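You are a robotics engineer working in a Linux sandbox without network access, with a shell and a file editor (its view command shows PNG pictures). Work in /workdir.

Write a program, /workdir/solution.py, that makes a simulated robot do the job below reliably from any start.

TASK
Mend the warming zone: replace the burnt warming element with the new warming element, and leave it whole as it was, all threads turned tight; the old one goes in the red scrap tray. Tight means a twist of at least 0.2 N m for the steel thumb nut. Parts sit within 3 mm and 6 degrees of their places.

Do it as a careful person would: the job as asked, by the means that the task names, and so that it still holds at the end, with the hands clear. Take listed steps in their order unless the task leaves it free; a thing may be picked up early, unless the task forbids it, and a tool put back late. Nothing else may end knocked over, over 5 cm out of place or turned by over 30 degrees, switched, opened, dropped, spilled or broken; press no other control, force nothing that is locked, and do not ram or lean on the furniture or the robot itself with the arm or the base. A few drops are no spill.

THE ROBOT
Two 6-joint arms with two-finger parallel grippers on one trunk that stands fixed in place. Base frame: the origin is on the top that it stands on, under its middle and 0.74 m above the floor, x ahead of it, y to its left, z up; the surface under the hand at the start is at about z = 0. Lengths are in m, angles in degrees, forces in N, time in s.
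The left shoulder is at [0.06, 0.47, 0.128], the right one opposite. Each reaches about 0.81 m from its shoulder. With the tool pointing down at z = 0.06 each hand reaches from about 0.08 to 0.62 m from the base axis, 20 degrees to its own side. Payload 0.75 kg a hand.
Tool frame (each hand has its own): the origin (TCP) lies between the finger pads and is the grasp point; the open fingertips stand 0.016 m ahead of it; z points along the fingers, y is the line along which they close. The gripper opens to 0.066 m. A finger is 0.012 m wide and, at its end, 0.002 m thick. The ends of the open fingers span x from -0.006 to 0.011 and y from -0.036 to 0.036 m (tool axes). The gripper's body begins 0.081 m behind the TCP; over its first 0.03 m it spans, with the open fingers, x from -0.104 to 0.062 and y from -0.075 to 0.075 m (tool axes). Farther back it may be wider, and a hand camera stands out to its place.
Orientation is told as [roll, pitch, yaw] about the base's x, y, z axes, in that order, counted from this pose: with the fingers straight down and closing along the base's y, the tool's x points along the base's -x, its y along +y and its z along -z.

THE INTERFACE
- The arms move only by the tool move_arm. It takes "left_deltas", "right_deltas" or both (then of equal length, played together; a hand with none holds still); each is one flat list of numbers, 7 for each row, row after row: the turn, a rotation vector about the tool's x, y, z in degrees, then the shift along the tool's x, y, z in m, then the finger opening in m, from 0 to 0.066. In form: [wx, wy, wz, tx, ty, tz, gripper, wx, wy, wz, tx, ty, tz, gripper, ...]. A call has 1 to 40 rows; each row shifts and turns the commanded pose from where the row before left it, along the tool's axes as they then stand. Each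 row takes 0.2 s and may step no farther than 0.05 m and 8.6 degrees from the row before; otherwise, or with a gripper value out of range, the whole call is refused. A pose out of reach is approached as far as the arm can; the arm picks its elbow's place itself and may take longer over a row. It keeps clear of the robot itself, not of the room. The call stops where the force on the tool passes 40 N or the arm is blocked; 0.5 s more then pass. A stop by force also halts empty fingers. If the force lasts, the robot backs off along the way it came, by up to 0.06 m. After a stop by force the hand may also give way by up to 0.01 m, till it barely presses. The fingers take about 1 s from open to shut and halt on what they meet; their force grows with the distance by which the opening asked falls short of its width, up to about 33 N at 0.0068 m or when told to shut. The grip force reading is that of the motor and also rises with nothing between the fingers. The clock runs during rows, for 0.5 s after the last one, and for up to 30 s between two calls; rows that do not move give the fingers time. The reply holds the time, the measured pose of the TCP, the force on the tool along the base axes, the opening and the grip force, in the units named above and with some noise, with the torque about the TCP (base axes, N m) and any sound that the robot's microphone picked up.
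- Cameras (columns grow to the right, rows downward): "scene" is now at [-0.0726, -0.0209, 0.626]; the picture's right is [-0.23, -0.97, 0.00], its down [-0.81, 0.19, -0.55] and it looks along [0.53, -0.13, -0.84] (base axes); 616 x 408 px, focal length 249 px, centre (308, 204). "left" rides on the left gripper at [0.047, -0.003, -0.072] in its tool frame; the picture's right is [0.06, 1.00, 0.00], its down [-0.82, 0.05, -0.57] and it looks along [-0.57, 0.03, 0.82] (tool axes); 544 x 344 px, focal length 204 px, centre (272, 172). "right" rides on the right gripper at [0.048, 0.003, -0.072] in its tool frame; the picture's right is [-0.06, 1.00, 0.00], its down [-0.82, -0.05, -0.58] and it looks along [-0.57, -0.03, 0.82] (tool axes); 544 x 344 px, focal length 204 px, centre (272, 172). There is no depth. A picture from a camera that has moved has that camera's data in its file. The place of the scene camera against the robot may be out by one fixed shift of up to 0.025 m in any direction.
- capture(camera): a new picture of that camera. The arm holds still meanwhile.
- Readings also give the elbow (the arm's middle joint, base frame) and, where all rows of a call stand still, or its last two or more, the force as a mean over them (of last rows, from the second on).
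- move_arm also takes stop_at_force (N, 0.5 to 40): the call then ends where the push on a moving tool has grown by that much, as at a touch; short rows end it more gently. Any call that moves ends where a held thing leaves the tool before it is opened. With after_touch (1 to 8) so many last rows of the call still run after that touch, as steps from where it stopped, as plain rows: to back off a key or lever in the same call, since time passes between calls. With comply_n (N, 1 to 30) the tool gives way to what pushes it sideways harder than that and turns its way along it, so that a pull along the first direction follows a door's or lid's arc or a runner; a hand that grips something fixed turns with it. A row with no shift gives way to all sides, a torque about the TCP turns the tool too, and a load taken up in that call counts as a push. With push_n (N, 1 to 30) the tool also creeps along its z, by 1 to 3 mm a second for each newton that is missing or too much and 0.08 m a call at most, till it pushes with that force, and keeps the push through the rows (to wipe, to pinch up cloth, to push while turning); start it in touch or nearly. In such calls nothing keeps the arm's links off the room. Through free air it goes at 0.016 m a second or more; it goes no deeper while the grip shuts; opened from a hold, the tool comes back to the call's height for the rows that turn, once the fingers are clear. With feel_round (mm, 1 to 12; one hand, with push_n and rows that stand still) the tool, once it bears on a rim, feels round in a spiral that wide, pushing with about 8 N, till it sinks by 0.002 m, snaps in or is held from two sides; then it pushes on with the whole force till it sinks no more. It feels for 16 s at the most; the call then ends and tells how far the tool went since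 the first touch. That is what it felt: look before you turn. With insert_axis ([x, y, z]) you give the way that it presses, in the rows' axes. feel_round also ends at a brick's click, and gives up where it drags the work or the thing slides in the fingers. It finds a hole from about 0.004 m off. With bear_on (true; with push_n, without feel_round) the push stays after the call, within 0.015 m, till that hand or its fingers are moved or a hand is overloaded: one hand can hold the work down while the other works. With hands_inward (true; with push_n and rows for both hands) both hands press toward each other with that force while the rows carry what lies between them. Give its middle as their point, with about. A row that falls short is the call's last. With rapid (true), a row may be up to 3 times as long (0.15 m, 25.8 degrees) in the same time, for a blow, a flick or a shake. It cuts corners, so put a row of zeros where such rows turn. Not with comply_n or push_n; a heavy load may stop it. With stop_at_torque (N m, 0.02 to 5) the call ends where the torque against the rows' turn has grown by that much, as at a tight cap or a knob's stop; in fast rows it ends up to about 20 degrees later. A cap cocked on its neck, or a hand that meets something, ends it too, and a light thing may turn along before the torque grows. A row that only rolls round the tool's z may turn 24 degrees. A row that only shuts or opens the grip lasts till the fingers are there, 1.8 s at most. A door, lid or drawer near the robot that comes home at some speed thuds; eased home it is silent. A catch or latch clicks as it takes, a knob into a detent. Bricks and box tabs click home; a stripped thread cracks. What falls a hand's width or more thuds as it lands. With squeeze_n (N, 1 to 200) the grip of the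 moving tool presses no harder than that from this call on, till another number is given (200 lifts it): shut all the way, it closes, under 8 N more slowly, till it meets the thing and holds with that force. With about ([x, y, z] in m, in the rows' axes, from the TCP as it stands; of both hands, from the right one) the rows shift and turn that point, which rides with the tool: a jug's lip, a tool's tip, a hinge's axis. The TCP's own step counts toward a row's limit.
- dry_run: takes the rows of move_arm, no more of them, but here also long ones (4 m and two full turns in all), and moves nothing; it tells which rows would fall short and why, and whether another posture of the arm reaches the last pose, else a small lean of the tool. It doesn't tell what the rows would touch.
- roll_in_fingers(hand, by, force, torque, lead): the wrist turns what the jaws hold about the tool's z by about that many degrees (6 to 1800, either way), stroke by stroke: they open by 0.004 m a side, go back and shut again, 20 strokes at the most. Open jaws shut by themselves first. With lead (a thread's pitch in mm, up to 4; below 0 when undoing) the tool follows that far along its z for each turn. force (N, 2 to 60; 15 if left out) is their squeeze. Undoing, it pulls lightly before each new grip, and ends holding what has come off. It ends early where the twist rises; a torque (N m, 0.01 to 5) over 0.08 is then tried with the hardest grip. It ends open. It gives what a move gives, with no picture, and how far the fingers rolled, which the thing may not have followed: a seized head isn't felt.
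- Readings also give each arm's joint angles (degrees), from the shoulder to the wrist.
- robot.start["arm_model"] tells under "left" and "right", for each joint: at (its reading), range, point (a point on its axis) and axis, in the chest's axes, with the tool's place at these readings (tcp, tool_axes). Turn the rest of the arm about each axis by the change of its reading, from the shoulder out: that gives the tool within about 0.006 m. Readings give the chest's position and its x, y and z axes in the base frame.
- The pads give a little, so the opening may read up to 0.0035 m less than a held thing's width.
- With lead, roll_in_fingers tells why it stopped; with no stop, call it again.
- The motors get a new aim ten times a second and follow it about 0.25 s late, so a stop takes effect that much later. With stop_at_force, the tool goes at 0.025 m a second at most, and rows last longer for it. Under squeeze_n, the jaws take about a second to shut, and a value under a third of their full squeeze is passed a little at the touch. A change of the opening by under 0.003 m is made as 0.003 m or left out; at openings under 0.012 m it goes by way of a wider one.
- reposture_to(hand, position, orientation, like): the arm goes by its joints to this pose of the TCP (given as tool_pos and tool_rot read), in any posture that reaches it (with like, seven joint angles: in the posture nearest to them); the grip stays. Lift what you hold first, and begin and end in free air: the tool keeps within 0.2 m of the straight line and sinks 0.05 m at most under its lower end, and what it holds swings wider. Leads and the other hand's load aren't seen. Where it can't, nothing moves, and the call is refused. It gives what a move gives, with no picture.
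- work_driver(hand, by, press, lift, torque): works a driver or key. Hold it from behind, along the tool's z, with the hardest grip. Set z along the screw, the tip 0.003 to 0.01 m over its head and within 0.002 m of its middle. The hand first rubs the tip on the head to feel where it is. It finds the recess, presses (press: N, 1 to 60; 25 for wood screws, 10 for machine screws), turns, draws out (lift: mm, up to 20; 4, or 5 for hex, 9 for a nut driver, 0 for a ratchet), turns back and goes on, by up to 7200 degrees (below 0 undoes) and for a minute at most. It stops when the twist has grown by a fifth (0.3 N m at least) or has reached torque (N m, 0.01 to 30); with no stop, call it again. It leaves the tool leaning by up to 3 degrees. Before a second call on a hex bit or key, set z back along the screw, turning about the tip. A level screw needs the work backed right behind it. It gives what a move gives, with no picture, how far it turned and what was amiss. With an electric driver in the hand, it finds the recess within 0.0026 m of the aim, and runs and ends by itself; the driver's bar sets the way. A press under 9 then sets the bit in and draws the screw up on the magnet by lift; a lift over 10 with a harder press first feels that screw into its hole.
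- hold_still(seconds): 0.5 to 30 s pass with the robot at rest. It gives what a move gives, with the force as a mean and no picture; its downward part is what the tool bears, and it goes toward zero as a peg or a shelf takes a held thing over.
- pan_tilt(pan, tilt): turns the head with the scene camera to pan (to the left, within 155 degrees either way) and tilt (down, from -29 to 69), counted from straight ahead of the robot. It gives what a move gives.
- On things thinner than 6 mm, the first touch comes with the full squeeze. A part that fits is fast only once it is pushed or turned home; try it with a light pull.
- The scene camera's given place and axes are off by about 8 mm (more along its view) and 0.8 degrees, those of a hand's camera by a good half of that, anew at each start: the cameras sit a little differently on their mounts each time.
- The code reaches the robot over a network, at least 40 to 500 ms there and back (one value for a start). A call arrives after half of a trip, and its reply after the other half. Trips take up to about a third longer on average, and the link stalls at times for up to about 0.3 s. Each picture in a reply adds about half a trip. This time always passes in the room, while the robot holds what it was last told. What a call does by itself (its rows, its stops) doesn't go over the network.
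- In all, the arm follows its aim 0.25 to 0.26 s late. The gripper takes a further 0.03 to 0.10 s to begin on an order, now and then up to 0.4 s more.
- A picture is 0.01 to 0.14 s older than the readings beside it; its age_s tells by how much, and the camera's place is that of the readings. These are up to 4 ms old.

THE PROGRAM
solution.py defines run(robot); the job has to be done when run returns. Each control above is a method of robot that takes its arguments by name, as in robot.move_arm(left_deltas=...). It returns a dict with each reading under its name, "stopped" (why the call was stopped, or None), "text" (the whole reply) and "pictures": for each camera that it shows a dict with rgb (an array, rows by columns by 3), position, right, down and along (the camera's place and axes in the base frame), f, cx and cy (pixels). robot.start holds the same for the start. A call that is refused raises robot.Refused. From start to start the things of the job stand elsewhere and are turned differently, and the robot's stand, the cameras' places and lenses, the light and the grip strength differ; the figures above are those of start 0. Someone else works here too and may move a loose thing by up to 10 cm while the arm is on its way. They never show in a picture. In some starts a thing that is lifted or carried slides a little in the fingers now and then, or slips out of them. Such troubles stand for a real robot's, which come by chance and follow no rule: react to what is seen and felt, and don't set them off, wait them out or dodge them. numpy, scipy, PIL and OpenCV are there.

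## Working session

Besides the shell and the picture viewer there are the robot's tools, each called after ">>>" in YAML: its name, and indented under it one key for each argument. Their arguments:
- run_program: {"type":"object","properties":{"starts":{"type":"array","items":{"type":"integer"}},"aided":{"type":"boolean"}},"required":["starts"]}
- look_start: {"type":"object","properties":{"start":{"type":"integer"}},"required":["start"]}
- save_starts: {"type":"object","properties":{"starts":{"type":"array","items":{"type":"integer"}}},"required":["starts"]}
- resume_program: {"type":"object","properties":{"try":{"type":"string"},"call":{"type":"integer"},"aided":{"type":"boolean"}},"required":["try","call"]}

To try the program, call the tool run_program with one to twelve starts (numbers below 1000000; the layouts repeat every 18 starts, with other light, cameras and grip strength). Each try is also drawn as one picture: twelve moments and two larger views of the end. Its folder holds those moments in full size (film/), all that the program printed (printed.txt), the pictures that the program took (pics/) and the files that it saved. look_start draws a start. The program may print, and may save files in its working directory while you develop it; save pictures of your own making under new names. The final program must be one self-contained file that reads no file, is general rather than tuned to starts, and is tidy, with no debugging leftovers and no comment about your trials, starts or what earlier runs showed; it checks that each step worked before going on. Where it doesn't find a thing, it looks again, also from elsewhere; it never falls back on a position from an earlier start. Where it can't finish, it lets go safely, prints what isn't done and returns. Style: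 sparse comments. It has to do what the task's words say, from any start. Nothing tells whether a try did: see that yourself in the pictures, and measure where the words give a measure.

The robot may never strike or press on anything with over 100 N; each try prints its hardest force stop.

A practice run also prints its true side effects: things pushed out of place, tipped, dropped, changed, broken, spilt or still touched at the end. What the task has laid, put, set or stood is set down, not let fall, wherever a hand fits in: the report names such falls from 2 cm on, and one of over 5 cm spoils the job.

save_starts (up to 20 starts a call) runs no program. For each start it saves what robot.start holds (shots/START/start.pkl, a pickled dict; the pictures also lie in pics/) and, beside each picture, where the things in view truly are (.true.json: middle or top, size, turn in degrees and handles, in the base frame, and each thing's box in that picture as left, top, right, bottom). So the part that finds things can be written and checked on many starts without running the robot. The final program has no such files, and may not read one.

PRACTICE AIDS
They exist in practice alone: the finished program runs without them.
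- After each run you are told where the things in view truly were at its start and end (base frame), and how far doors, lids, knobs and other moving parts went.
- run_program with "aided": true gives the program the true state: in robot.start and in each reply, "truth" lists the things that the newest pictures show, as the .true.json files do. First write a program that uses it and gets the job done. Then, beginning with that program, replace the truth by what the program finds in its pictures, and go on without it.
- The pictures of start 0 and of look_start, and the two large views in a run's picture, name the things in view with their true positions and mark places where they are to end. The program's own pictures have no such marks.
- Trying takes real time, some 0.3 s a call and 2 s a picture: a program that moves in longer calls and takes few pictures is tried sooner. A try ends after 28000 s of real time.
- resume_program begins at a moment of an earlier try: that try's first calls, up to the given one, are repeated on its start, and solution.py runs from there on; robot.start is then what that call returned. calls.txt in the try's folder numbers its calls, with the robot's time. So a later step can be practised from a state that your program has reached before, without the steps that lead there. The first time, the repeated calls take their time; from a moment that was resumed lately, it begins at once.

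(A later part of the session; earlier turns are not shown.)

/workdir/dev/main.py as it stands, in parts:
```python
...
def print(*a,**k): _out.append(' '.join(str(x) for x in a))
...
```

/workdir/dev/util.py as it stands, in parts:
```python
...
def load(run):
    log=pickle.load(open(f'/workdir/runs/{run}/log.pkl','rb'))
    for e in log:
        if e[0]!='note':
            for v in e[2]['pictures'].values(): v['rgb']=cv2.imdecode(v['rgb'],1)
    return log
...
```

```bash
cd /workdir && mkdir -p snap && cp -r src snap/016; cat > dev/tq.py <<'E'
import pickle,sys,numpy as np
for run in sys.argv[1:]:
    log=[e for e in pickle.load(open(f'/workdir/runs/{run}/log.pkl','rb')) if e[0]=='move_arm']
    for s,k in(('left',0),('right',1)):
        out=[];g=0
        for e in log:
            d=e[1].get(s+'_deltas');r=e[2]
            if d and len(d)==7 and d[6]==0 and 0.5<d[2]<12.5 and r[s+'_moment'][2]>.1:
                t=sorted([t for t in r.get('truth',[]) if 'nut' in t['name']],key=lambda t:-t['centre'][1]*(1-2*k));g=r[s+'_grasp_force']
                out.append('%s:%.2f'%(int(-t[0]['yaw']) if t else '',r[s+'_moment'][2]))
        print(run,s[0],g,' '.join(out))
E
python3 dev/tq.py 016_start{1,2,3,4,6}; grep -v -E " (hold|offset) " runs/016_start4/trace.txt | cut -c1-130
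```

```text
016_start1 l 32.4 77:0.19 77:0.26 78:0.16 78:0.17 78:0.26 80:0.28 82:0.34 84:0.39 86:0.43 88:0.48 88:0.41 88:0.39 89:0.37 89:0.33 89:0.27 89:0.23 89:0.17 89:0.15 89:0.23 90:0.35 90:0.41 90:0.45 91:0.39 91:0.45 91:0.46
016_start1 r 32.9 76:0.18 76:0.15 76:0.23 78:0.26 79:0.32 82:0.35 83:0.38 85:0.45 86:0.45
016_start2 l 33.0 72:0.15 74:0.15 75:0.15 75:0.18 76:0.26 78:0.28 80:0.33 81:0.40 83:0.42 85:0.47 86:0.46
016_start2 r 33.3 75:0.20 78:0.27 80:0.31 82:0.36 84:0.42 86:0.47 86:0.45
016_start3 l 32.8 73:0.14 79:0.21 79:0.22 80:0.19 80:0.22 80:0.29 82:0.33 84:0.38 86:0.42 88:0.51 88:0.38 88:0.42 89:0.37 89:0.26 89:0.27 89:0.28 89:0.22 89:0.17 89:0.32 90:0.34 90:0.42 90:0.44 91:0.41 91:0.38 91:0.21
016_start3 r 32.9 75:0.21 76:0.12 76:0.22 77:0.27 79:0.28 81:0.35 83:0.37 84:0.43 86:0.46 87:0.44 88:0.42 88:0.38 89:0.33 89:0.30 89:0.26 89:0.28 89:0.17 89:0.17 90:0.25 90:0.36 90:0.47 90:0.50
016_start4 l 33.1 88:0.22 90:0.26 90:0.23 90:0.12 90:0.20 91:0.27 93:0.30 95:0.37 97:0.36 99:0.45 99:0.45
016_start4 r 32.9 89:0.24 92:0.26 94:0.33 97:0.38 99:0.34 100:0.48 100:0.46
016_start6 l 32.6 72:0.15 75:0.24 77:0.26 77:0.18 77:0.15 77:0.22 78:0.30 81:0.35 82:0.37 84:0.39 86:0.42 87:0.47 88:0.42 88:0.42 88:0.44 89:0.24 89:0.23 89:0.28 89:0.34 89:0.36 89:0.40 89:0.25 90:0.45 90:0.20 90:0.28
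016_start6 r 32.8 87:0.19 89:0.29 92:0.29 95:0.35 97:0.39 98:0.44 100:0.45 100:0.42 101:0.40 101:0.34 101:0.31 101:0.24 102:0.16 102:0.18 102:0.17 102:0.24 102:0.27 102:0.38 102:0.41 103:0.34 103:0.32 103:0.27 103:0.19 103:0.31
0 STEP survey [] t 0.0
   15 walls ['0.100', '0.288'] board [335.93 -37.14]
15 STEP unclamp ['left'] t None
   65 clamp -0.2 z 0.1 err [-0.1  0.3  0.1] yaw -0 tilt 0/0
   71 feel 5.1 -> 5.4 [-0.4  1.7 -2.9]
   79 clamp 90.5 z 3.7 err [-0.  -0.8 -0.3] yaw 1 tilt 0/2
79 STEP unclamp ['right'] t 
   142 clamp 0.1 z 0.3 err [ 0.1 -0.4  0.3] yaw -0 tilt 0/0
   150 feel 4.9 -> 3.3 [-0.3 -1.  -2.5]
   151 feel 1.6 -> 0.6 [ 1.7  0.5 -2.6]
   152 feel 1.0 -> 1.3 [ 1.5  1.9 -2.9]
   160 clamp 87.9 z 3.8 err [ 0.7 -0.3 -0.2] yaw 2 tilt 0/0
160 STEP take_stock [] t 
   163 seek new element True ['0.79+0.86', '0.73+0.70', '0.88+0.89'] err [-0.6 -0.5  0.7] yaw -1 tilt 1/0
   164 seek scrap tray True ['0.73+0.70', '0.88+0.89', '0.64+0.57'] err [ 2.7 -0.6  0.1] yaw -0 tilt 1/0
164 STEP unplug_limiter [] t None
   166 seek limiter True ['0.64+0.57', '0.78+0.91', '0.97+0.88'] err [ 0.7  0.6 -2.5] yaw -0 tilt 1/0
   170 track limiter 0.98+0.62 err [ 0.1 -0.2 -1.4] yaw 0 tilt 1/0
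   174 track limiter 0.97+0.59 err [ 0.3 -0.2 -1.6] yaw 0 tilt 1/0
   177 track limiter 0.90+0.44 err [ 0.2 -0.1 -1.6] yaw -0 tilt 1/0
   180 left heard: pop
   184 feel 10.5 -> 7.8 [-0.6 -0.7 -2.5]
   185 route n 13 z 0.066 to [ 0.16 -0.04  0.01] 60
   185 route n 13 z 0.066 to [ 0.16 -0.04  0.01] 60
   199 feel -22.0 -> -9.2 [-1.3 -2.  12.4]
   205 seek limiter True ['0.95+0.65', '0.98+0.80', '0.97+0.80'] err [ 0.7  1.4 -3.3] yaw -0 tilt 8/8
205 STEP scrap_burnt [] t 
   207 seek new element True ['0.97+0.80', '0.90+0.89', '0.89+0.89'] err [-0.7 -0.6  0.9] yaw -1 tilt 1/0
   208 seek scrap tray True ['0.90+0.89', '0.89+0.89', '0.64+0.57'] err [ 2.6 -0.6  0.1] yaw -0 tilt 1/0
   210 seek burnt element True ['0.64+0.57', '0.57+0.56', '0.87+0.56'] err [-0.1 -0.1  0.8] yaw 0 tilt 1/0
   214 track burnt element 0.86+0.52 err [-0.4  0.2  0.7] yaw 0 tilt 0/0
   216 track burnt element 0.82+0.37 err [-0.5  0.2  1.1] yaw 0 tilt 1/0
   220 track burnt element 0.80+0.24 err [-0.7  0.2  0.5] yaw 0 tilt 0/0
   226 route n 20 z 0.046 to [ 0.3  -0.34  0.  ] 9
   235 seek scrap tray True ['0.79+0.24', '0.80+0.28', '0.61+0.45'] err [-11.8   8.8  -0.1] yaw 0 tilt 0/0
   235 route n 3 z 0.049 to [ 0.29 -0.33  0.  ] 9
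   240 seek scrap tray True ['0.80+0.28', '0.81+0.28', '0.55+0.38'] err [-11.8   8.7  -0.1] yaw 0 tilt 0/0
   246 feel -22.0 -> -7.4 [-2.2 -1.9 21.4]
   252 seek new element True ['0.81+0.28', '0.90+0.89', '0.90+0.88'] err [-0.8 -0.7  1.1] yaw -1 tilt 1/0
   253 seek scrap tray True ['0.90+0.89', '0.90+0.88', '0.63+0.47'] err [ 2.7 -0.4  0.1] yaw -0 tilt 1/0
   255 seek burnt element True ['0.63+0.47', '0.91+0.60', '0.91+0.60'] err [0.3 0.4 3.4] yaw 0 tilt 1/0
255 STEP fit_new [] t None
   258 seek new element True ['0.91+0.60', '0.86+0.85', '0.86+0.85'] err [ 0.4  1.2 -0.1] yaw -1 tilt 1/0
   261 track new element 0.88+0.52 err [-0.   0.7 -0.7] yaw -1 tilt 0/0
   264 track new element 0.88+0.42 err [-0.3  0.7 -0.9] yaw -1 tilt 0/0
   267 track new element 0.94+0.34 err [-0.5  0.6 -0.6] yaw -1 tilt 1/0
   270 route n 18 z 0.042 to [ 0.34 -0.04  0.01] -1
   294 feel -18.0 -> -5.7 [1.3 1.2 2.1]
   298 feel 6.0 -> 6.5 [ 0.7 -1.1 -5.7]
   308 feel -18.0 -> -10.8 [-0.9  0.9  5.9]
   315 seek new element True ['0.89+0.20', '0.82+0.63', '0.88+0.63'] err [0.6 0.  0.7] yaw 0 tilt 1/0
315 STEP plug_limiter [] t 
   318 seek limiter True ['0.88+0.63', '0.98+0.80', '0.98+0.80'] err [ 0.7  1.1 -2.9] yaw -0 tilt 9/8
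   321 track limiter 0.97+0.71 err [ 0.2  0.4 -1.4] yaw -0 tilt 9/8
   325 track limiter 0.96+0.61 err [ 0.3  0.5 -1.5] yaw -0 tilt 9/8
   331 track limiter 0.95+0.47 err [ 0.5  0.8 -1.5] yaw -0 tilt 9/8
   333 route n 13 z 0.066 to [ 0.42 -0.04  0.03] -1
   348 feel -12.9 -> -2.9 [ 2.   2.9 10.5]
   350 left STOP stopped in row 4 (right hand): it sank and bears again, or is held from two sides; the commanded pose is now the 
   352 press [-2.  -1.9  4.5] z 57.5
   353 press [-2.8 -4.4  2.6] z 57.8
   354 press [ 4.8  6.5 14.6] z 57.3
   355 press [-0.7 -1.1 13.1] z 57.4
   356 left heard: snap
   356 press [ 5.7  7.1 19.2] z 56.5
   357 press [ 0.4  1.3 15.7] z 56.5
   364 seek limiter True ['0.84+0.30', '0.77+0.80', '0.94+0.71'] err [ 0.1  0.2 -0.8] yaw 0 tilt 1/0
364 STEP clamp ['left'] t 
   369 clamp 90.7 z 4.0 err [-0.6 -0.6 -0. ] yaw 1 tilt 0/2
   376 feel 1.2 -> 2.2 [ -0.8   1.3 -12.4]
   382 feel -8.0 -> -0.5 [-1.   1.9  7.8]
   388 clamp 0.1 z 0.4 err [ 0.3 -0.   0.5] yaw -1 tilt 0/0
388 STEP tighten ['left'] t 
   468 wind 0.41
The left nut is tight at 0.41 N m.
469 STEP clamp ['right'] t 609.6
   475 clamp 89.9 z 3.9 err [ 0.4 -0.1 -0.1] yaw 0 tilt 0/0
   483 feel 1.3 -> 0.1 [-3.1 -3.7 -0.5]
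   484 feel 1.2 -> 0.2 [-2.9 -3.  -1.5]
   485 feel 1.0 -> 0.1 [-1.9 -3.1 -2.5]
   486 feel 0.9 -> 0.4 [-2.9 -4.1 -1.8]
   493 feel -8.0 -> -5.1 [-1.   0.6 14.6]
   499 clamp -0.4 z 0.1 err [0.5 0.5 0.1] yaw 0 tilt 0/0
499 STEP tighten ['right'] t 
   570 wind 0.42
The right nut is tight at 0.42 N m.
571 STEP inspect [] t 750.1
   575 seek new element True ['0.94+0.71', '0.78+0.47', '0.85+0.48'] err [0.2 0.2 0.6] yaw -1 tilt 1/0
   578 seek limiter True ['0.85+0.48', '0.76+0.81', '0.93+0.72'] err [ 0.2  0.  -0.6] yaw 0 tilt 1/0
The warming zone is mended.
```

```bash
cd /workdir && wc -l src/* && cat src/10_geom.py src/20_parts.py
```

```text
  192 src/10_geom.py
   81 src/20_parts.py
  285 src/30_vision.py
  353 src/40_arm.py
  367 src/50_job.py
  349 src/60_steps.py
 1627 total
"""Replace the burnt element of the warming zone with the new one."""
from contextlib import suppress
from functools import partial
from itertools import product

import cv2
import numpy as np
from scipy.ndimage import gaussian_filter1d, maximum_filter1d
from scipy.spatial.transform import Rotation

MM = 1e-3
UP = np.array([0.0, 0.0, 1.0])
DOWNWARD = np.diag([-1.0, 1.0, -1.0])


# ---------------------------------------------------------------- geometry

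def frame(p=(0, 0, 0), R=None):
    T = np.eye(4)
    T[:3, 3] = p
    if R is not None:
        T[:3, :3] = R
    return T


def euler(roll=0.0, pitch=0.0, yaw=0.0):
    return Rotation.from_euler("xyz", [roll, pitch, yaw], degrees=True).as_matrix()


def at(x=0.0, y=0.0, z=0.0, roll=0.0, pitch=0.0, yaw=0.0):
    """A pose from millimetres and degrees."""
    return frame(np.array([x, y, z]) * MM, euler(roll, pitch, yaw))


def inv(T):
    return frame(-T[:3, :3].T @ T[:3, 3], T[:3, :3].T)


def apply(T, points):
    return np.asarray(points) @ T[:3, :3].T + T[:3, 3]


def unit(v):
    return v / (np.linalg.norm(v, axis=-1, keepdims=True) + 1e-12)


def wrap(angle, period=360.0):
    return (angle + period / 2) % period - period / 2


def yaw_of(T):
    return float(np.degrees(np.arctan2(T[1, 0], T[0, 0])))


def tilt_of(T):
    return float(np.degrees(np.arccos(np.clip(T[2, 2], -1, 1))))


def rotvec(R):
    return Rotation.from_matrix(R).as_rotvec()


def twist(v):
    """A pose from a shift and a rotation vector."""
    return frame(v[:3], Rotation.from_rotvec(v[3:]).as_matrix())


def untwist(T):
    return np.r_[T[:3, 3], rotvec(T[:3, :3])]


def raised(T, height):
    return frame(UP * height) @ T


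class Box:
    def __init__(self, x, y, z, pose=None, n=8, edges="all", rounded=0.0):
        span = np.array([x, y, z], float) * MM
        self.rounded = rounded * MM
        self.half = np.abs(span[:, 1] - span[:, 0]) / 2
        self.pose = (np.eye(4) if pose is None else pose) @ frame(span.mean(1))
        s = (np.arange(n) + 0.5) / n * 1.8 - 0.9
        levels = {"all": (-1, 0, 1), "upper": (0, 1), "lower": (-1, 0), "level": (-1, 1), "top": (1,),
                  "none": ()}[edges]
        points, tangents, faces = [], [], []
        for k in range(3):
            i, j = (k + 1) % 3, (k + 2) % 3
            for a in (-1, 1):
                for b in (-1, 1):
                    ni, nj = a * np.eye(3)[i], b * np.eye(3)[j]
                    if (ni + nj)[2] not in levels:
                        continue
                    points += list((ni + nj + s[:, None] * np.eye(3)[k]) * (self.half - self.rounded))
                    tangents += [np.eye(3)[k]] * n
                    faces += [[ni, nj]] * n
        self.points = np.reshape(points, (-1, 3))
        self.tangents = np.reshape(tangents, (-1, 3))
        self.faces = np.reshape(faces, (-1, 2, 3))

    def outline(self, eye):
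        facing = np.einsum("nfk,nk->nf", self.faces, unit(eye - self.points))
        if not self.rounded:
            return self.points, self.tangents, facing.max(1) > 0.03
        grazed = np.einsum("nf,nfk->nk", unit(np.abs(facing[:, ::-1])), self.faces)
        return self.points + self.rounded * grazed, self.tangents, facing.prod(1) < 0

    def hides(self, eye, points):
        rays = points - eye
        rays[np.abs(rays) < 1e-9] = 1e-9
        half = self.half - 0.15 * MM - self.rounded
        a, b = (-half - eye) / rays, (half - eye) / rays
        near, far = np.minimum(a, b).max(1), np.maximum(a, b).min(1)
        return (near < far) & (near < 0.995) & (far > 0)

    def distance(self, points):
        return np.linalg.norm(np.maximum(np.abs(points) - self.half, 0), axis=1)


class Cylinder:
    def __init__(self, radius, z, pose=None, n=32, bore=0.0, edges="all", sides=4):
        self.radius, self.bore, self.half = radius * MM, bore * MM, (z[1] - z[0]) * MM / 2
        self.pose = (np.eye(4) if pose is None else pose) @ at(z=(z[0] + z[1]) / 2)
        self.n, self.edges, self.sides = n, edges, sides

    def outline(self, eye):
        rings = {"all": (1, -1), "upper": (1,), "top": (1,), "sides": (), "none": ()}[self.edges]
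        parts = [(np.zeros((0, 3)), np.zeros((0, 3)), np.zeros(0, bool))]
        for end in rings:
            for radius in (self.radius, self.bore)[:1 + (self.bore > 0)]:
                n = self.n if radius > self.radius / 2 else self.n // 2
                a = (np.arange(n) + 0.5) * 2 * np.pi / n
                out = np.c_[np.cos(a), np.sin(a), 0 * a]
                points = out * radius + UP * end * self.half
                seen = np.full(n, eye[2] * end > self.half)
                if radius == self.radius:
                    seen |= (out * (eye - points)).sum(1) > 0
                parts.append((points, np.cross(UP, out), seen))
        if self.edges in ("all", "upper", "sides"):
            off = np.hypot(eye[0], eye[1])
            s = ((np.arange(self.sides) + 0.5) / self.sides * 1.8 - 0.9) * self.half
            for side in (-1, 1):
                a = np.arctan2(eye[1], eye[0]) + side * np.arccos(min(1.0, self.radius / (off + 1e-9)))
                points = self.radius * np.array([np.cos(a), np.sin(a), 0]) + s[:, None] * UP
                parts.append((points, np.tile(UP, (self.sides, 1)), np.full(self.sides, off > 1.3 * self.radius)))
        return [np.concatenate(column) for column in zip(*parts)]

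    def hides(self, eye, points):
        rays = points - eye
        rays[np.abs(rays) < 1e-9] = 1e-9

        def through(radius):
            a, b = (rays[:, :2] ** 2).sum(1), rays[:, :2] @ eye[:2]
            root = np.sqrt(np.maximum(b * b - a * (eye[:2] @ eye[:2] - radius ** 2), 0))
            return (-b - root) / a, (-b + root) / a

        ends = (np.array([[-1], [1]]) * (self.half - 0.15 * MM) - eye[2]) / rays[:, 2]
        enter, leave = through(self.radius - 0.15 * MM)
        near = np.maximum(np.maximum(enter, ends.min(0)), 0)
        far = np.minimum(np.minimum(leave, ends.max(0)), 0.995)
        hit = near < far
        if self.bore:
            enter, leave = through(self.bore + 0.15 * MM)
            hit &= (near < enter) | (far > leave)
        return hit

    def distance(self, points):
        r = np.hypot(points[:, 0], points[:, 1])
        beside = np.maximum(np.maximum(r - self.radius, self.bore - r), 0)
        return np.hypot(beside, np.maximum(np.abs(points[:, 2]) - self.half, 0))


def outline(solids, pose, eye):
    """Edge samples of a thing in its own frame: points, tangents, and which of them face the eye."""
    parts = []
    for solid in solids:
        points, tangents, seen = solid.outline(apply(inv(pose @ solid.pose), eye))
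        parts.append((apply(solid.pose, points), tangents @ solid.pose[:3, :3].T, seen))
    return [np.concatenate(column) for column in zip(*parts)]


def hidden(things, eye, points):
    mask = np.zeros(len(points), bool)
    for solids, pose in things:
        for solid in solids:
            back = inv(pose @ solid.pose)
            mask |= solid.hides(apply(back, eye), apply(back, points))
    return mask


def clearance(things, points):
    return np.min([solid.distance(apply(inv(pose @ solid.pose), points)) for solids, pose in things
                   for solid in solids], axis=0)


# ---------------------------------------------------------------- shapes, in millimetres

def ring(radius, z, n=16):
    a = np.radians(np.linspace(-150, 150, n))
    return np.c_[radius * np.cos(a), radius * np.sin(a), np.full(n, z)]


def border(x, y, z, grow, n):
    """Points along the four sides of a rectangle, moved outward by grow."""
    s = (np.arange(n) + 0.5) / n
    return np.array([p for k in s for end, sign in ((0, -1), (1, 1))
                     for p in ((x[end] + sign * grow, y[0] + k * (y[1] - y[0]), z),
                               (x[0] + k * (x[1] - x[0]), y[end] + sign * grow, z))])


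class Shape:
    """Solids for fitting edges, and pairs of points between which a tint falls off, for searching."""

    def __init__(self, solids, marks=(), underside=(), cell=8.0, yaws=np.arange(0, 360, 20)):
        self.solids, self.cell, self.yaws = solids, cell * MM, yaws
        self.underside = np.reshape(underside, (-1, 3)) * MM
        self.marks = [(tint, np.array([inside, outside], np.float32).reshape(-1, 3) * MM)
                      for tint, inside, outside in marks]


STUD_Y, PITCH = 95.0, 1.0
ELEMENT_SEAT, LIMITER_SEAT = at(z=14), at(x=84, z=33.5)
CLAMP_Z, CHEEK, NUT_Z = 44.0, 4.0, 54.0
PIN = 8.5
LIMITER_REST = at(z=PIN, pitch=-8)

PLATE = ((-92, 98), (-120, 120))
BOARD = Shape(
    [Box(*PLATE, (12, 14), n=70, edges="top"), Box((73.2, 95.1), (-19.9, 19.9), (14, 33.5), n=6)]
    + [Cylinder(2.0, (32.5, 33.51), at(84.1, y), n=8, edges="top") for y in (-9, 9)]
    + [Box((-14.3, 14.3), (-11.9, 11.9), (14, 44), at(y=y), n=5, edges="lower") for y in (-STUD_Y, STUD_Y)]
    + [Box((66, 68.5), (-10, 10), (14, 21.4), at(yaw=a), n=1) for a in (45, 135, 225, 315)]
    + [Box((-102, 108), (-132, 132), (0, 12), edges="none")],
    [("grey", border(*PLATE, 14, -d, 6), border(*PLATE, 12, d, 6)) for d in (5, 14)],
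    cell=10, yaws=np.arange(-85, 90, 5))

TERMINAL = Box((-80.4, -60), (-17.5, 17.5), (2, 15), n=12, edges="upper")
ELEMENT = [Cylinder(65, (0, 20), bore=55.7, edges="none"), Cylinder(56, (0, 8), edges="none"),
           Cylinder(63.9, (20, 30), n=90, bore=55.7, edges="top"), TERMINAL]
TERMINAL_MARKS = ("light", [(x, y, 14) for x in (-71, -77) for y in (-14, -14, 0, 0, 14, 14)],
                  [p for x in (-71, -77) for p in ((x, -27, 8), (-92, -14, 8), (x, -40, 8), (x, 40, 8), (-92, 14, 8),
                                                   (x, 27, 8))])
DISH = np.r_[ring(65, 0, 40), ring(35, 0, 8), border((-81, -60), (-18, 18), 0, 0, 4)]
NEW_ELEMENT = Shape(ELEMENT, [("light", ring(60, 30), ring(70, 30)), ("light", ring(60, 30), ring(95, 15)),
                              TERMINAL_MARKS], DISH)
BURNT_ELEMENT = Shape(ELEMENT, [("dark", ring(60, 30), ring(72, 30)), ("dark", ring(45, 28), ring(92, 15)),
                                TERMINAL_MARKS], DISH)

HEAD = ((-11, 11), (-19, 19))
ROD = [(x, y, 14.1) for x in np.linspace(-30, -140, 9) for y in (-7, 7)]
LIMITER = Shape([Box(*HEAD, (0.1, 22.5), n=18, rounded=2),
                 Cylinder(2.17, (11, 147), at(z=14.1, pitch=-90), n=10, edges="upper", sides=36)],
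                [("light", border(*HEAD, 22, -4, 3), border(*HEAD, 11, 14, 3)),
                 ("light", np.multiply(ROD, (1, 0, 1)), ROD)],
                [*border(*HEAD, 0, 0, 4), (0, -9, -PIN), (0, 9, -PIN), *((x, 0, 12) for x in range(-148, -10, 8))],
                cell=5, yaws=np.arange(0, 360, 6))

WALL = ((-94.5, 94.5), (-94.5, 94.5))
TRAY = Shape([Box(*WALL, (1, 30), n=24, edges="level")],
             [("red", border(*WALL, z, -d, 6), border(*WALL, z, d, 6)) for z, d in ((0, 6), (30, 6), (15, 25))],
             cell=12, yaws=np.arange(-45, 45, 6))

NUT = Shape([Cylinder(12.5, (0, 15.2), bore=3.05)])
CLAMP = Shape([Box((-11.8, 39.2), (-11, 11), (0, 9.9), n=10)])

ROBOT = [Cylinder(55, (0, 700))] + [Cylinder(100, (0, 160), at(60, y)) for y in (-470, 470)]
BACKDROP = [Box((0, 300), (-450, 450), (0, 400), at(x=125, pitch=30))]
PALM = border((-85, 62), (-70, 70), -85, 0, 4) * MM
FINGER_EDGES = [((6.8, -0.1, 16), (-2.8, -0.1, 16), (0, -1, 0), np.linspace(0.15, 0.85, 6)),
                ((-2.8, -0.1, 16), (-19.3, 4.5, -30), (0, -1, 0), np.linspace(0.05, 1, 20)),
                ((6.8, 2.2, 16), (13.2, 15.5, -15), (1, 0, 0), np.linspace(0.05, 1, 20))]
FINGER_HULLS = [[(6.8, 0, 16), (-2.8, 0, 16), (6.8, 2.4, 16), (-26.5, 6.6, -50), (18.4, 26.2, -40), (23.5, 4.6, -30),
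                 (-10, 40, -50)],
                [(23, 4.6, -30), (23, 60, -30), (26, 6, -45), (26, 60, -45), (-26.5, 6.6, -50), (-26.5, 60, -50)]]
```

```bash
cd /workdir && cat src/30_vision.py
```

```text
# ---------------------------------------------------------------- pictures

def sample(image, uv, how=cv2.INTER_LINEAR):
    uv = np.ascontiguousarray(uv, np.float32)
    return np.concatenate([cv2.remap(image, part[..., 0], part[..., 1], how, borderMode=cv2.BORDER_REPLICATE)
                           for part in np.array_split(uv, len(uv) // 20000 + 1)])


def warmth(rgb):
    return (rgb[..., 0] - rgb[..., 2]) / (rgb.sum(-1) + 10)


def strongest(steps, slope, weight):
    """Sub-pixel place and height of the best weighted peak in each row."""
    peaks = np.zeros_like(slope)
    middle = slope[:, 1:-1]
    peaks[:, 1:-1] = np.where((middle > slope[:, :-2]) & (middle >= slope[:, 2:]), middle, 0)
    peaks *= weight > 0
    i = np.clip((np.sqrt(np.maximum(peaks, 0)) * weight).argmax(1), 1, len(steps) - 2)
    k = np.arange(len(slope))
    a, b, c = slope[k, i - 1], slope[k, i], slope[k, i + 1]
    return steps[i] + np.clip(0.25 * (a - c) / (a - 2 * b + c - 1e-9), -0.5, 0.5), peaks[k, i]


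class View:
    """A picture and the believed pose of its camera."""

    def __init__(self, picture):
        self.rgb = np.asarray(picture["rgb"], np.float32)
        self.smooth = cv2.GaussianBlur(self.rgb, (0, 0), 0.6)
        self.f = picture["f"]
        self.centre = np.array([picture["cx"], picture["cy"]]) - 0.5
        axes = np.array([picture["right"], picture["down"], picture["along"]]).T
        self.pose = frame(picture["position"], Rotation.from_matrix(axes).as_matrix())
        self.blocked = np.zeros(self.rgb.shape[:2], bool)
        red, green, blue = cv2.split(np.log(self.smooth + 15))
        self.tints = {"grey": (blue - red) / 0.35, "red": (red - green) / 0.5, "light": blue / 0.45,
                      "dark": -red / 0.5}
        du, dv = (cv2.Sobel(self.smooth, -1, *order, scale=1 / 8) for order in ((1, 0), (0, 1)))
        tensor = np.dstack([(du * du - dv * dv).sum(2), (2 * du * dv).sum(2), (du * du + dv * dv).sum(2)])
        tensor = cv2.GaussianBlur(tensor, (0, 0), 0.8)
        self.grain = tensor[..., :2] / (tensor[..., 2:] + 50)

    @property
    def eye(self):
        return self.pose[:3, 3]

    def pixels(self, local):
        return local[..., :2] / np.maximum(local[..., 2:], 1e-3) * self.f + self.centre

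    def project(self, points):
        return self.pixels(apply(inv(self.pose), points))

    def ground(self, uv, height):
        rays = np.concatenate([(uv - self.centre) / self.f, np.ones_like(uv[..., :1])], -1) @ self.pose[:3, :3].T
        return self.eye + rays * (height - self.eye[2]) / np.minimum(rays[..., 2:], -1e-3)

    def shows(self, uv, margin=3):
        h, w = self.blocked.shape
        inside = (uv[..., 0] > margin) & (uv[..., 0] < w - 1 - margin)
        inside &= (uv[..., 1] > margin) & (uv[..., 1] < h - 1 - margin)
        index = np.where(inside[..., None], uv, 0).round().astype(int)
        return inside & ~self.blocked[index[..., 1], index[..., 0]]

    def cover(self, points):
        """Leave out the part of the picture that lies behind these points."""
        hull = cv2.convexHull(np.clip(self.project(points), -9999, 9999).round().astype(np.int32))
        self.blocked = cv2.fillConvexPoly(self.blocked.astype(np.uint8), hull, 1) > 0

    def normals(self, points, tangents, outward=None):
        uv = self.project(points)
        normals = unit(self.project(points + tangents * 1e-4) - uv)[..., ::-1] * [1, -1]
        if outward is not None:
            normals *= np.sign(((self.project(points + outward * MM) - uv) * normals).sum(-1, keepdims=True))
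        return uv, normals

    def profiles(self, uv, normals, reach):
        steps = np.arange(-reach - 3, reach + 3.01, 0.5)
        across = uv[:, None] + normals[:, None] * steps[:, None]
        along = (normals[:, ::-1] * [1, -1])[:, None]
        return steps, sum(sample(self.smooth, across + k * along, cv2.INTER_CUBIC) for k in (-1, 0, 1)) / 3

    def edges(self, uv, normals, reach, kind="any"):
        """Offset and strength of the picture's edge near each sample, along its normal."""
        if not len(uv):
            return np.zeros(0), np.zeros(0)
        steps, colour = self.profiles(uv, normals, reach)
        if kind == "red":
            colour = 60 * np.clip(np.log((colour[..., :1] + 15) / (np.abs(colour[..., 1:2]) + 15)), 0.35, 0.7)
        slope = gaussian_filter1d(colour, 1.0, axis=1, order=1) * 2
        weight = np.exp(-2.0 * (steps / reach) ** 2) * (np.abs(steps) <= reach) * np.ones((len(uv), 1))
        inner, outer = np.roll(colour, 5, 1), np.roll(colour, -5, 1)
        if kind == "plate":
            weight *= (warmth(outer) - warmth(inner) > 0.06) & (warmth(inner) < 0.6 * warmth(outer))
        elif kind == "finger":
            weight *= (inner.max(2) < 85) & (slope.sum(2) > 0)
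        return strongest(steps, np.linalg.norm(slope, axis=2), weight)

    def spots(self, poses, points):
        """Pixels of a thing's points at each of many poses."""
        T = inv(self.pose)[:3].astype(np.float32) @ np.asarray(poses, np.float32)
        local = (T[:, :, :3].reshape(-1, 3) @ points.T.astype(np.float32)).reshape(len(T), 3, -1) + T[:, :, 3:]
        return self.pixels(local.transpose(0, 2, 1))

    def likeness(self, shape, poses):
        """How well the picture's tints bear out a shape at each pose, up to 1."""
        scores = []
        open_sight = np.pad(~self.blocked[1:-1, 1:-1], 1).astype(np.float32)
        for part in np.array_split(poses, len(poses) // 10000 + 1):
            total, seen, count = np.zeros(len(part)), np.zeros(len(part)), 1e-6
            for tint, points in shape.marks:
                uv = self.spots(part, points)
                inside, outside = np.split(sample(self.tints[tint], uv), 2, 1)
                shown = np.minimum(*np.split(sample(open_sight, uv), 2, 1))
                total += (np.tanh(inside - outside) * shown).sum(1)
                seen += shown.sum(1)
                count += shown.shape[1]
            scores.append(total / (0.6 * seen + 0.4 * count))
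        return np.concatenate(scores)

    def contour(self, shape, poses, about):
        """How well the picture's edges run along a shape's outline at poses near a given one, up to 1."""
        points, tangents, seen = outline(shape.solids, about, self.eye)
        seen &= ~hidden([(shape.solids, about)], self.eye, apply(about, points))
        uv = self.spots(poses, points[seen])
        du, dv = np.moveaxis(unit(self.spots(poses, points[seen] + MM * tangents[seen]) - uv), -1, 0)
        grain, shown = sample(self.grain, uv), self.shows(uv)
        along = grain[..., 0] * (dv * dv - du * du) - grain[..., 1] * 2 * du * dv
        return (along * shown).sum(1) / (0.6 * shown.sum(1) + 0.4 * seen.sum())

    def jacobian(self, pose, points, normals):
        """Pixels along the normals for a small twist of a thing in its own frame."""
        to_camera = inv(self.pose) @ pose
        local = apply(to_camera, points)
        pull = np.c_[normals, -(normals * local[:, :2]).sum(1) / local[:, 2]] * self.f / local[:, 2:]
        pull = pull @ to_camera[:3, :3]
        return np.c_[pull, np.cross(points, pull)]


def spread(shift, turn):
    """Covariance of a twist from deviations in millimetres and degrees."""
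    return np.diag(np.r_[np.ones(3) * shift * MM, np.radians(np.ones(3) * turn)] ** 2)


def adjoint(T):
    R, p = T[:3, :3], T[:3, 3]
    return np.block([[R, np.cross(p, R.T).T], [np.zeros((3, 3)), R]])


def robust_step(J, offsets, trust, prior, drift, scale):
    step = np.zeros(6)
    for widen in (3, 2, 1.4, 1, 1, 1):
        weight = trust / (1 + ((J @ step - offsets) / (scale * widen)) ** 2) ** 2 / max(scale, 0.7) ** 2
        information = J.T @ (J * weight[:, None])
        step = np.linalg.solve(information + prior, J.T @ (weight * offsets) - prior @ drift)
    return step, information


class Fit:
    """A shape laid on the edges of a picture, starting from a guess with the given covariance."""

    def __init__(self, view, shape, guess, covariance, others=(), reaches=(5, 3, 2, 2), start=None):
        solids, plate = shape.solids, shape is BOARD
        prior = np.linalg.inv(covariance)
        self.pose = guess if start is None else start
        for reach in reaches:
            points, tangents, seen = outline(solids, self.pose, view.eye)
            outward = np.zeros_like(points)
            if plate:
                outward[:len(solids[0].faces)] = solids[0].faces.sum(1) * [1, 1, 0]
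            world = apply(self.pose, points)
            seen &= view.shows(view.project(world))
            seen[seen] = ~hidden([(solids, self.pose), *others], view.eye, world[seen])
            R = self.pose[:3, :3]
            rim = outward.any(1)
            rows = []
            for kind, chosen in (("plate", seen & rim),
                                 ("red" if shape is TRAY else "any", seen & ~rim & (reach <= 6 or not plate))):
                uv, normals = view.normals(world[chosen], tangents[chosen] @ R.T,
                                           outward[chosen] @ R.T if kind == "plate" else None)
                rows.append((view.jacobian(self.pose, points[chosen], normals), *view.edges(uv, normals, reach, kind)))
            J, offsets, strength = (np.concatenate(column) for column in zip(*rows))
            trust = np.clip((strength - 2) / 6, 0, 1)
            step, self.information = robust_step(J, offsets, trust, prior, untwist(inv(guess) @ self.pose), reach / 3)
            self.pose = self.pose @ twist(step)
        agreement = trust * np.exp(-((J @ step - offsets) / 0.9) ** 2)
        self.seen = len(offsets)
        self.support = agreement.sum()
        self.share = self.support / max(self.seen, 20)
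        self.likeness = float(view.likeness(shape, [self.pose])[0])
        self.merit = 1.4 * self.share + 0.6 * self.likeness


def lying(shape, rest, x, y):
    """A grid of poses over a stretch of the table, in every direction."""
    cells = np.stack(np.meshgrid(np.arange(*x, shape.cell), np.arange(*y, shape.cell)), -1).reshape(-1, 1, 2)
    poses = np.tile(np.array([at(yaw=a) @ rest for a in shape.yaws], np.float32), (len(cells), 1, 1, 1))
    poses[..., :2, 3] += cells
    return poses.reshape(-1, 4, 4)


def scattered(pose, covariance, n, seed=0):
    v = np.random.default_rng(seed).standard_normal((n, 6)) @ np.linalg.cholesky(covariance).T
    v[0] = 0
    steps = np.tile(np.eye(4), (n, 1, 1))
    steps[:, :3, :3], steps[:, :3, 3] = Rotation.from_rotvec(v[:, 3:]).as_matrix(), v[:, :3]
    return pose @ steps


def apart(a, b, lever=0.06):
    return np.linalg.norm(untwist(inv(a) @ b) * np.repeat([1, lever], 3))


def search(view, shape, poses, covariance, others=(), keep=5, scores=None):
    """The best fit of a shape, starting from those of the poses that look most like it."""
    starts = []
    for pose in poses[np.argsort(-(view.likeness(shape, poses) if scores is None else scores))[:600]]:
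        pose = twist(untwist(pose.astype(float)))
        if len(starts) < keep and all(apart(pose, other) > 1.8 * shape.cell for other in starts):
            starts.append(pose)
    fits = []
    for guess in starts:
        pose = guess
        for k, scale in enumerate((0.7, 0.5, 0.35, 0.25, 0.15)):
            near = scattered(pose, covariance * scale ** 2, 300, k)
            pose = near[(0.6 * view.likeness(shape, near) + view.contour(shape, near, pose)).argmax()]
        fits += [Fit(view, shape, guess, covariance, others, reaches, pose) for reaches in ((8, 5, 3, 2, 2), (3, 2, 2))]
    return max(fits, key=lambda fit: fit.merit)


def follow(view, shape, guess, hold):
    """The fit of a held thing, which may have slid between the fingers."""
    A = adjoint(inv(hold))
    round_axis = spread(0, [0, 0, 6]) * (shape is not LIMITER)
    firm = A @ spread([1.5, 0.7, 1.5], [1, 1.5, 0.7]) @ A.T + round_axis / 16
    loose = A @ spread([6 if shape is LIMITER else 1, 0.7, 6], [1 if shape is LIMITER else 4, 12, 1]) @ A.T + round_axis
    fit = Fit(view, shape, guess, firm, reaches=(5, 3, 2, 2))
    near = scattered(guess, loose, 4000)
    other = search(view, shape, near, loose / 4, keep=4, scores=view.contour(shape, near, guess))
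    return other if other.support > 1.06 * fit.support + 2 and other.share > fit.share + 0.04 else fit


def finger_edges(width):
    points, tangents, outward = [], [], []
    for mirror in ([1, 1, 1], [1, -1, 1]):
        for a, b, out, steps in FINGER_EDGES:
            a, b = ((np.array(end) * MM + [0, width / 2, 0]) * mirror for end in (a, b))
            points += list(a + (b - a) * steps[:, None])
            tangents += [unit(b - a)] * len(steps)
            outward += [np.multiply(out, mirror)] * len(steps)
    return np.array(points), np.array(tangents), np.array(outward, float)


def finger_mask(view, mount, width):
    mask = np.zeros(view.blocked.shape, np.uint8)
    for mirror in ([1, 1, 1], [1, -1, 1]):
        for hull in FINGER_HULLS:
            uv = view.pixels(apply(inv(mount), (np.array(hull) * MM + [0, width / 2, 0]) * mirror))
            cv2.fillConvexPoly(mask, cv2.convexHull(uv.round().astype(np.int32)), 1)
    return cv2.dilate(mask, np.ones((7, 7), np.uint8)) > 0


def find_mount(view, nominal, width):
    """The camera's pose on the hand, from the fingers' outline, and the share of the outline that agrees."""
    points, tangents, outward = finger_edges(width)
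    view.pose = nominal
    normals = view.normals(points, tangents, outward)[1]
    across, along = np.arange(-12, 12.1), np.arange(-20, 20.1, 2)
    shifts = np.stack(np.meshgrid(across, across, along), -1).reshape(-1, 3) * MM
    uv = view.pixels(apply(inv(nominal), points) - shifts[:, None])
    light = np.log(cv2.GaussianBlur(view.rgb.max(2), (0, 0), 1.5) + 10)
    contrast = np.clip(sample(light, uv + 2 * normals) - sample(light, uv - 2 * normals), -0.6, 0.6)
    view.pose = nominal @ frame(shifts[(contrast @ np.exp(points[:, 2] / 0.015)).argmax()])
    A = adjoint(nominal)
    prior = np.linalg.inv(A @ spread(8, 0.6) @ A.T)
    for reach in (10, 6, 4, 3, 2, 2):
        uv, normals = view.normals(points, tangents, outward)
        offsets, strength = view.edges(uv, normals, reach, "finger")
        trust = np.clip((strength - 4) / 8, 0, 1) * view.shows(uv)
        J = view.jacobian(np.eye(4), points, normals)
        step, _ = robust_step(J, offsets, trust, prior, untwist(nominal @ inv(view.pose)), reach / 3)
        view.pose = inv(twist(step)) @ view.pose
    return view.pose, (trust * (np.abs(J @ step - offsets) < 0.5)).sum() / view.shows(uv).sum()
```

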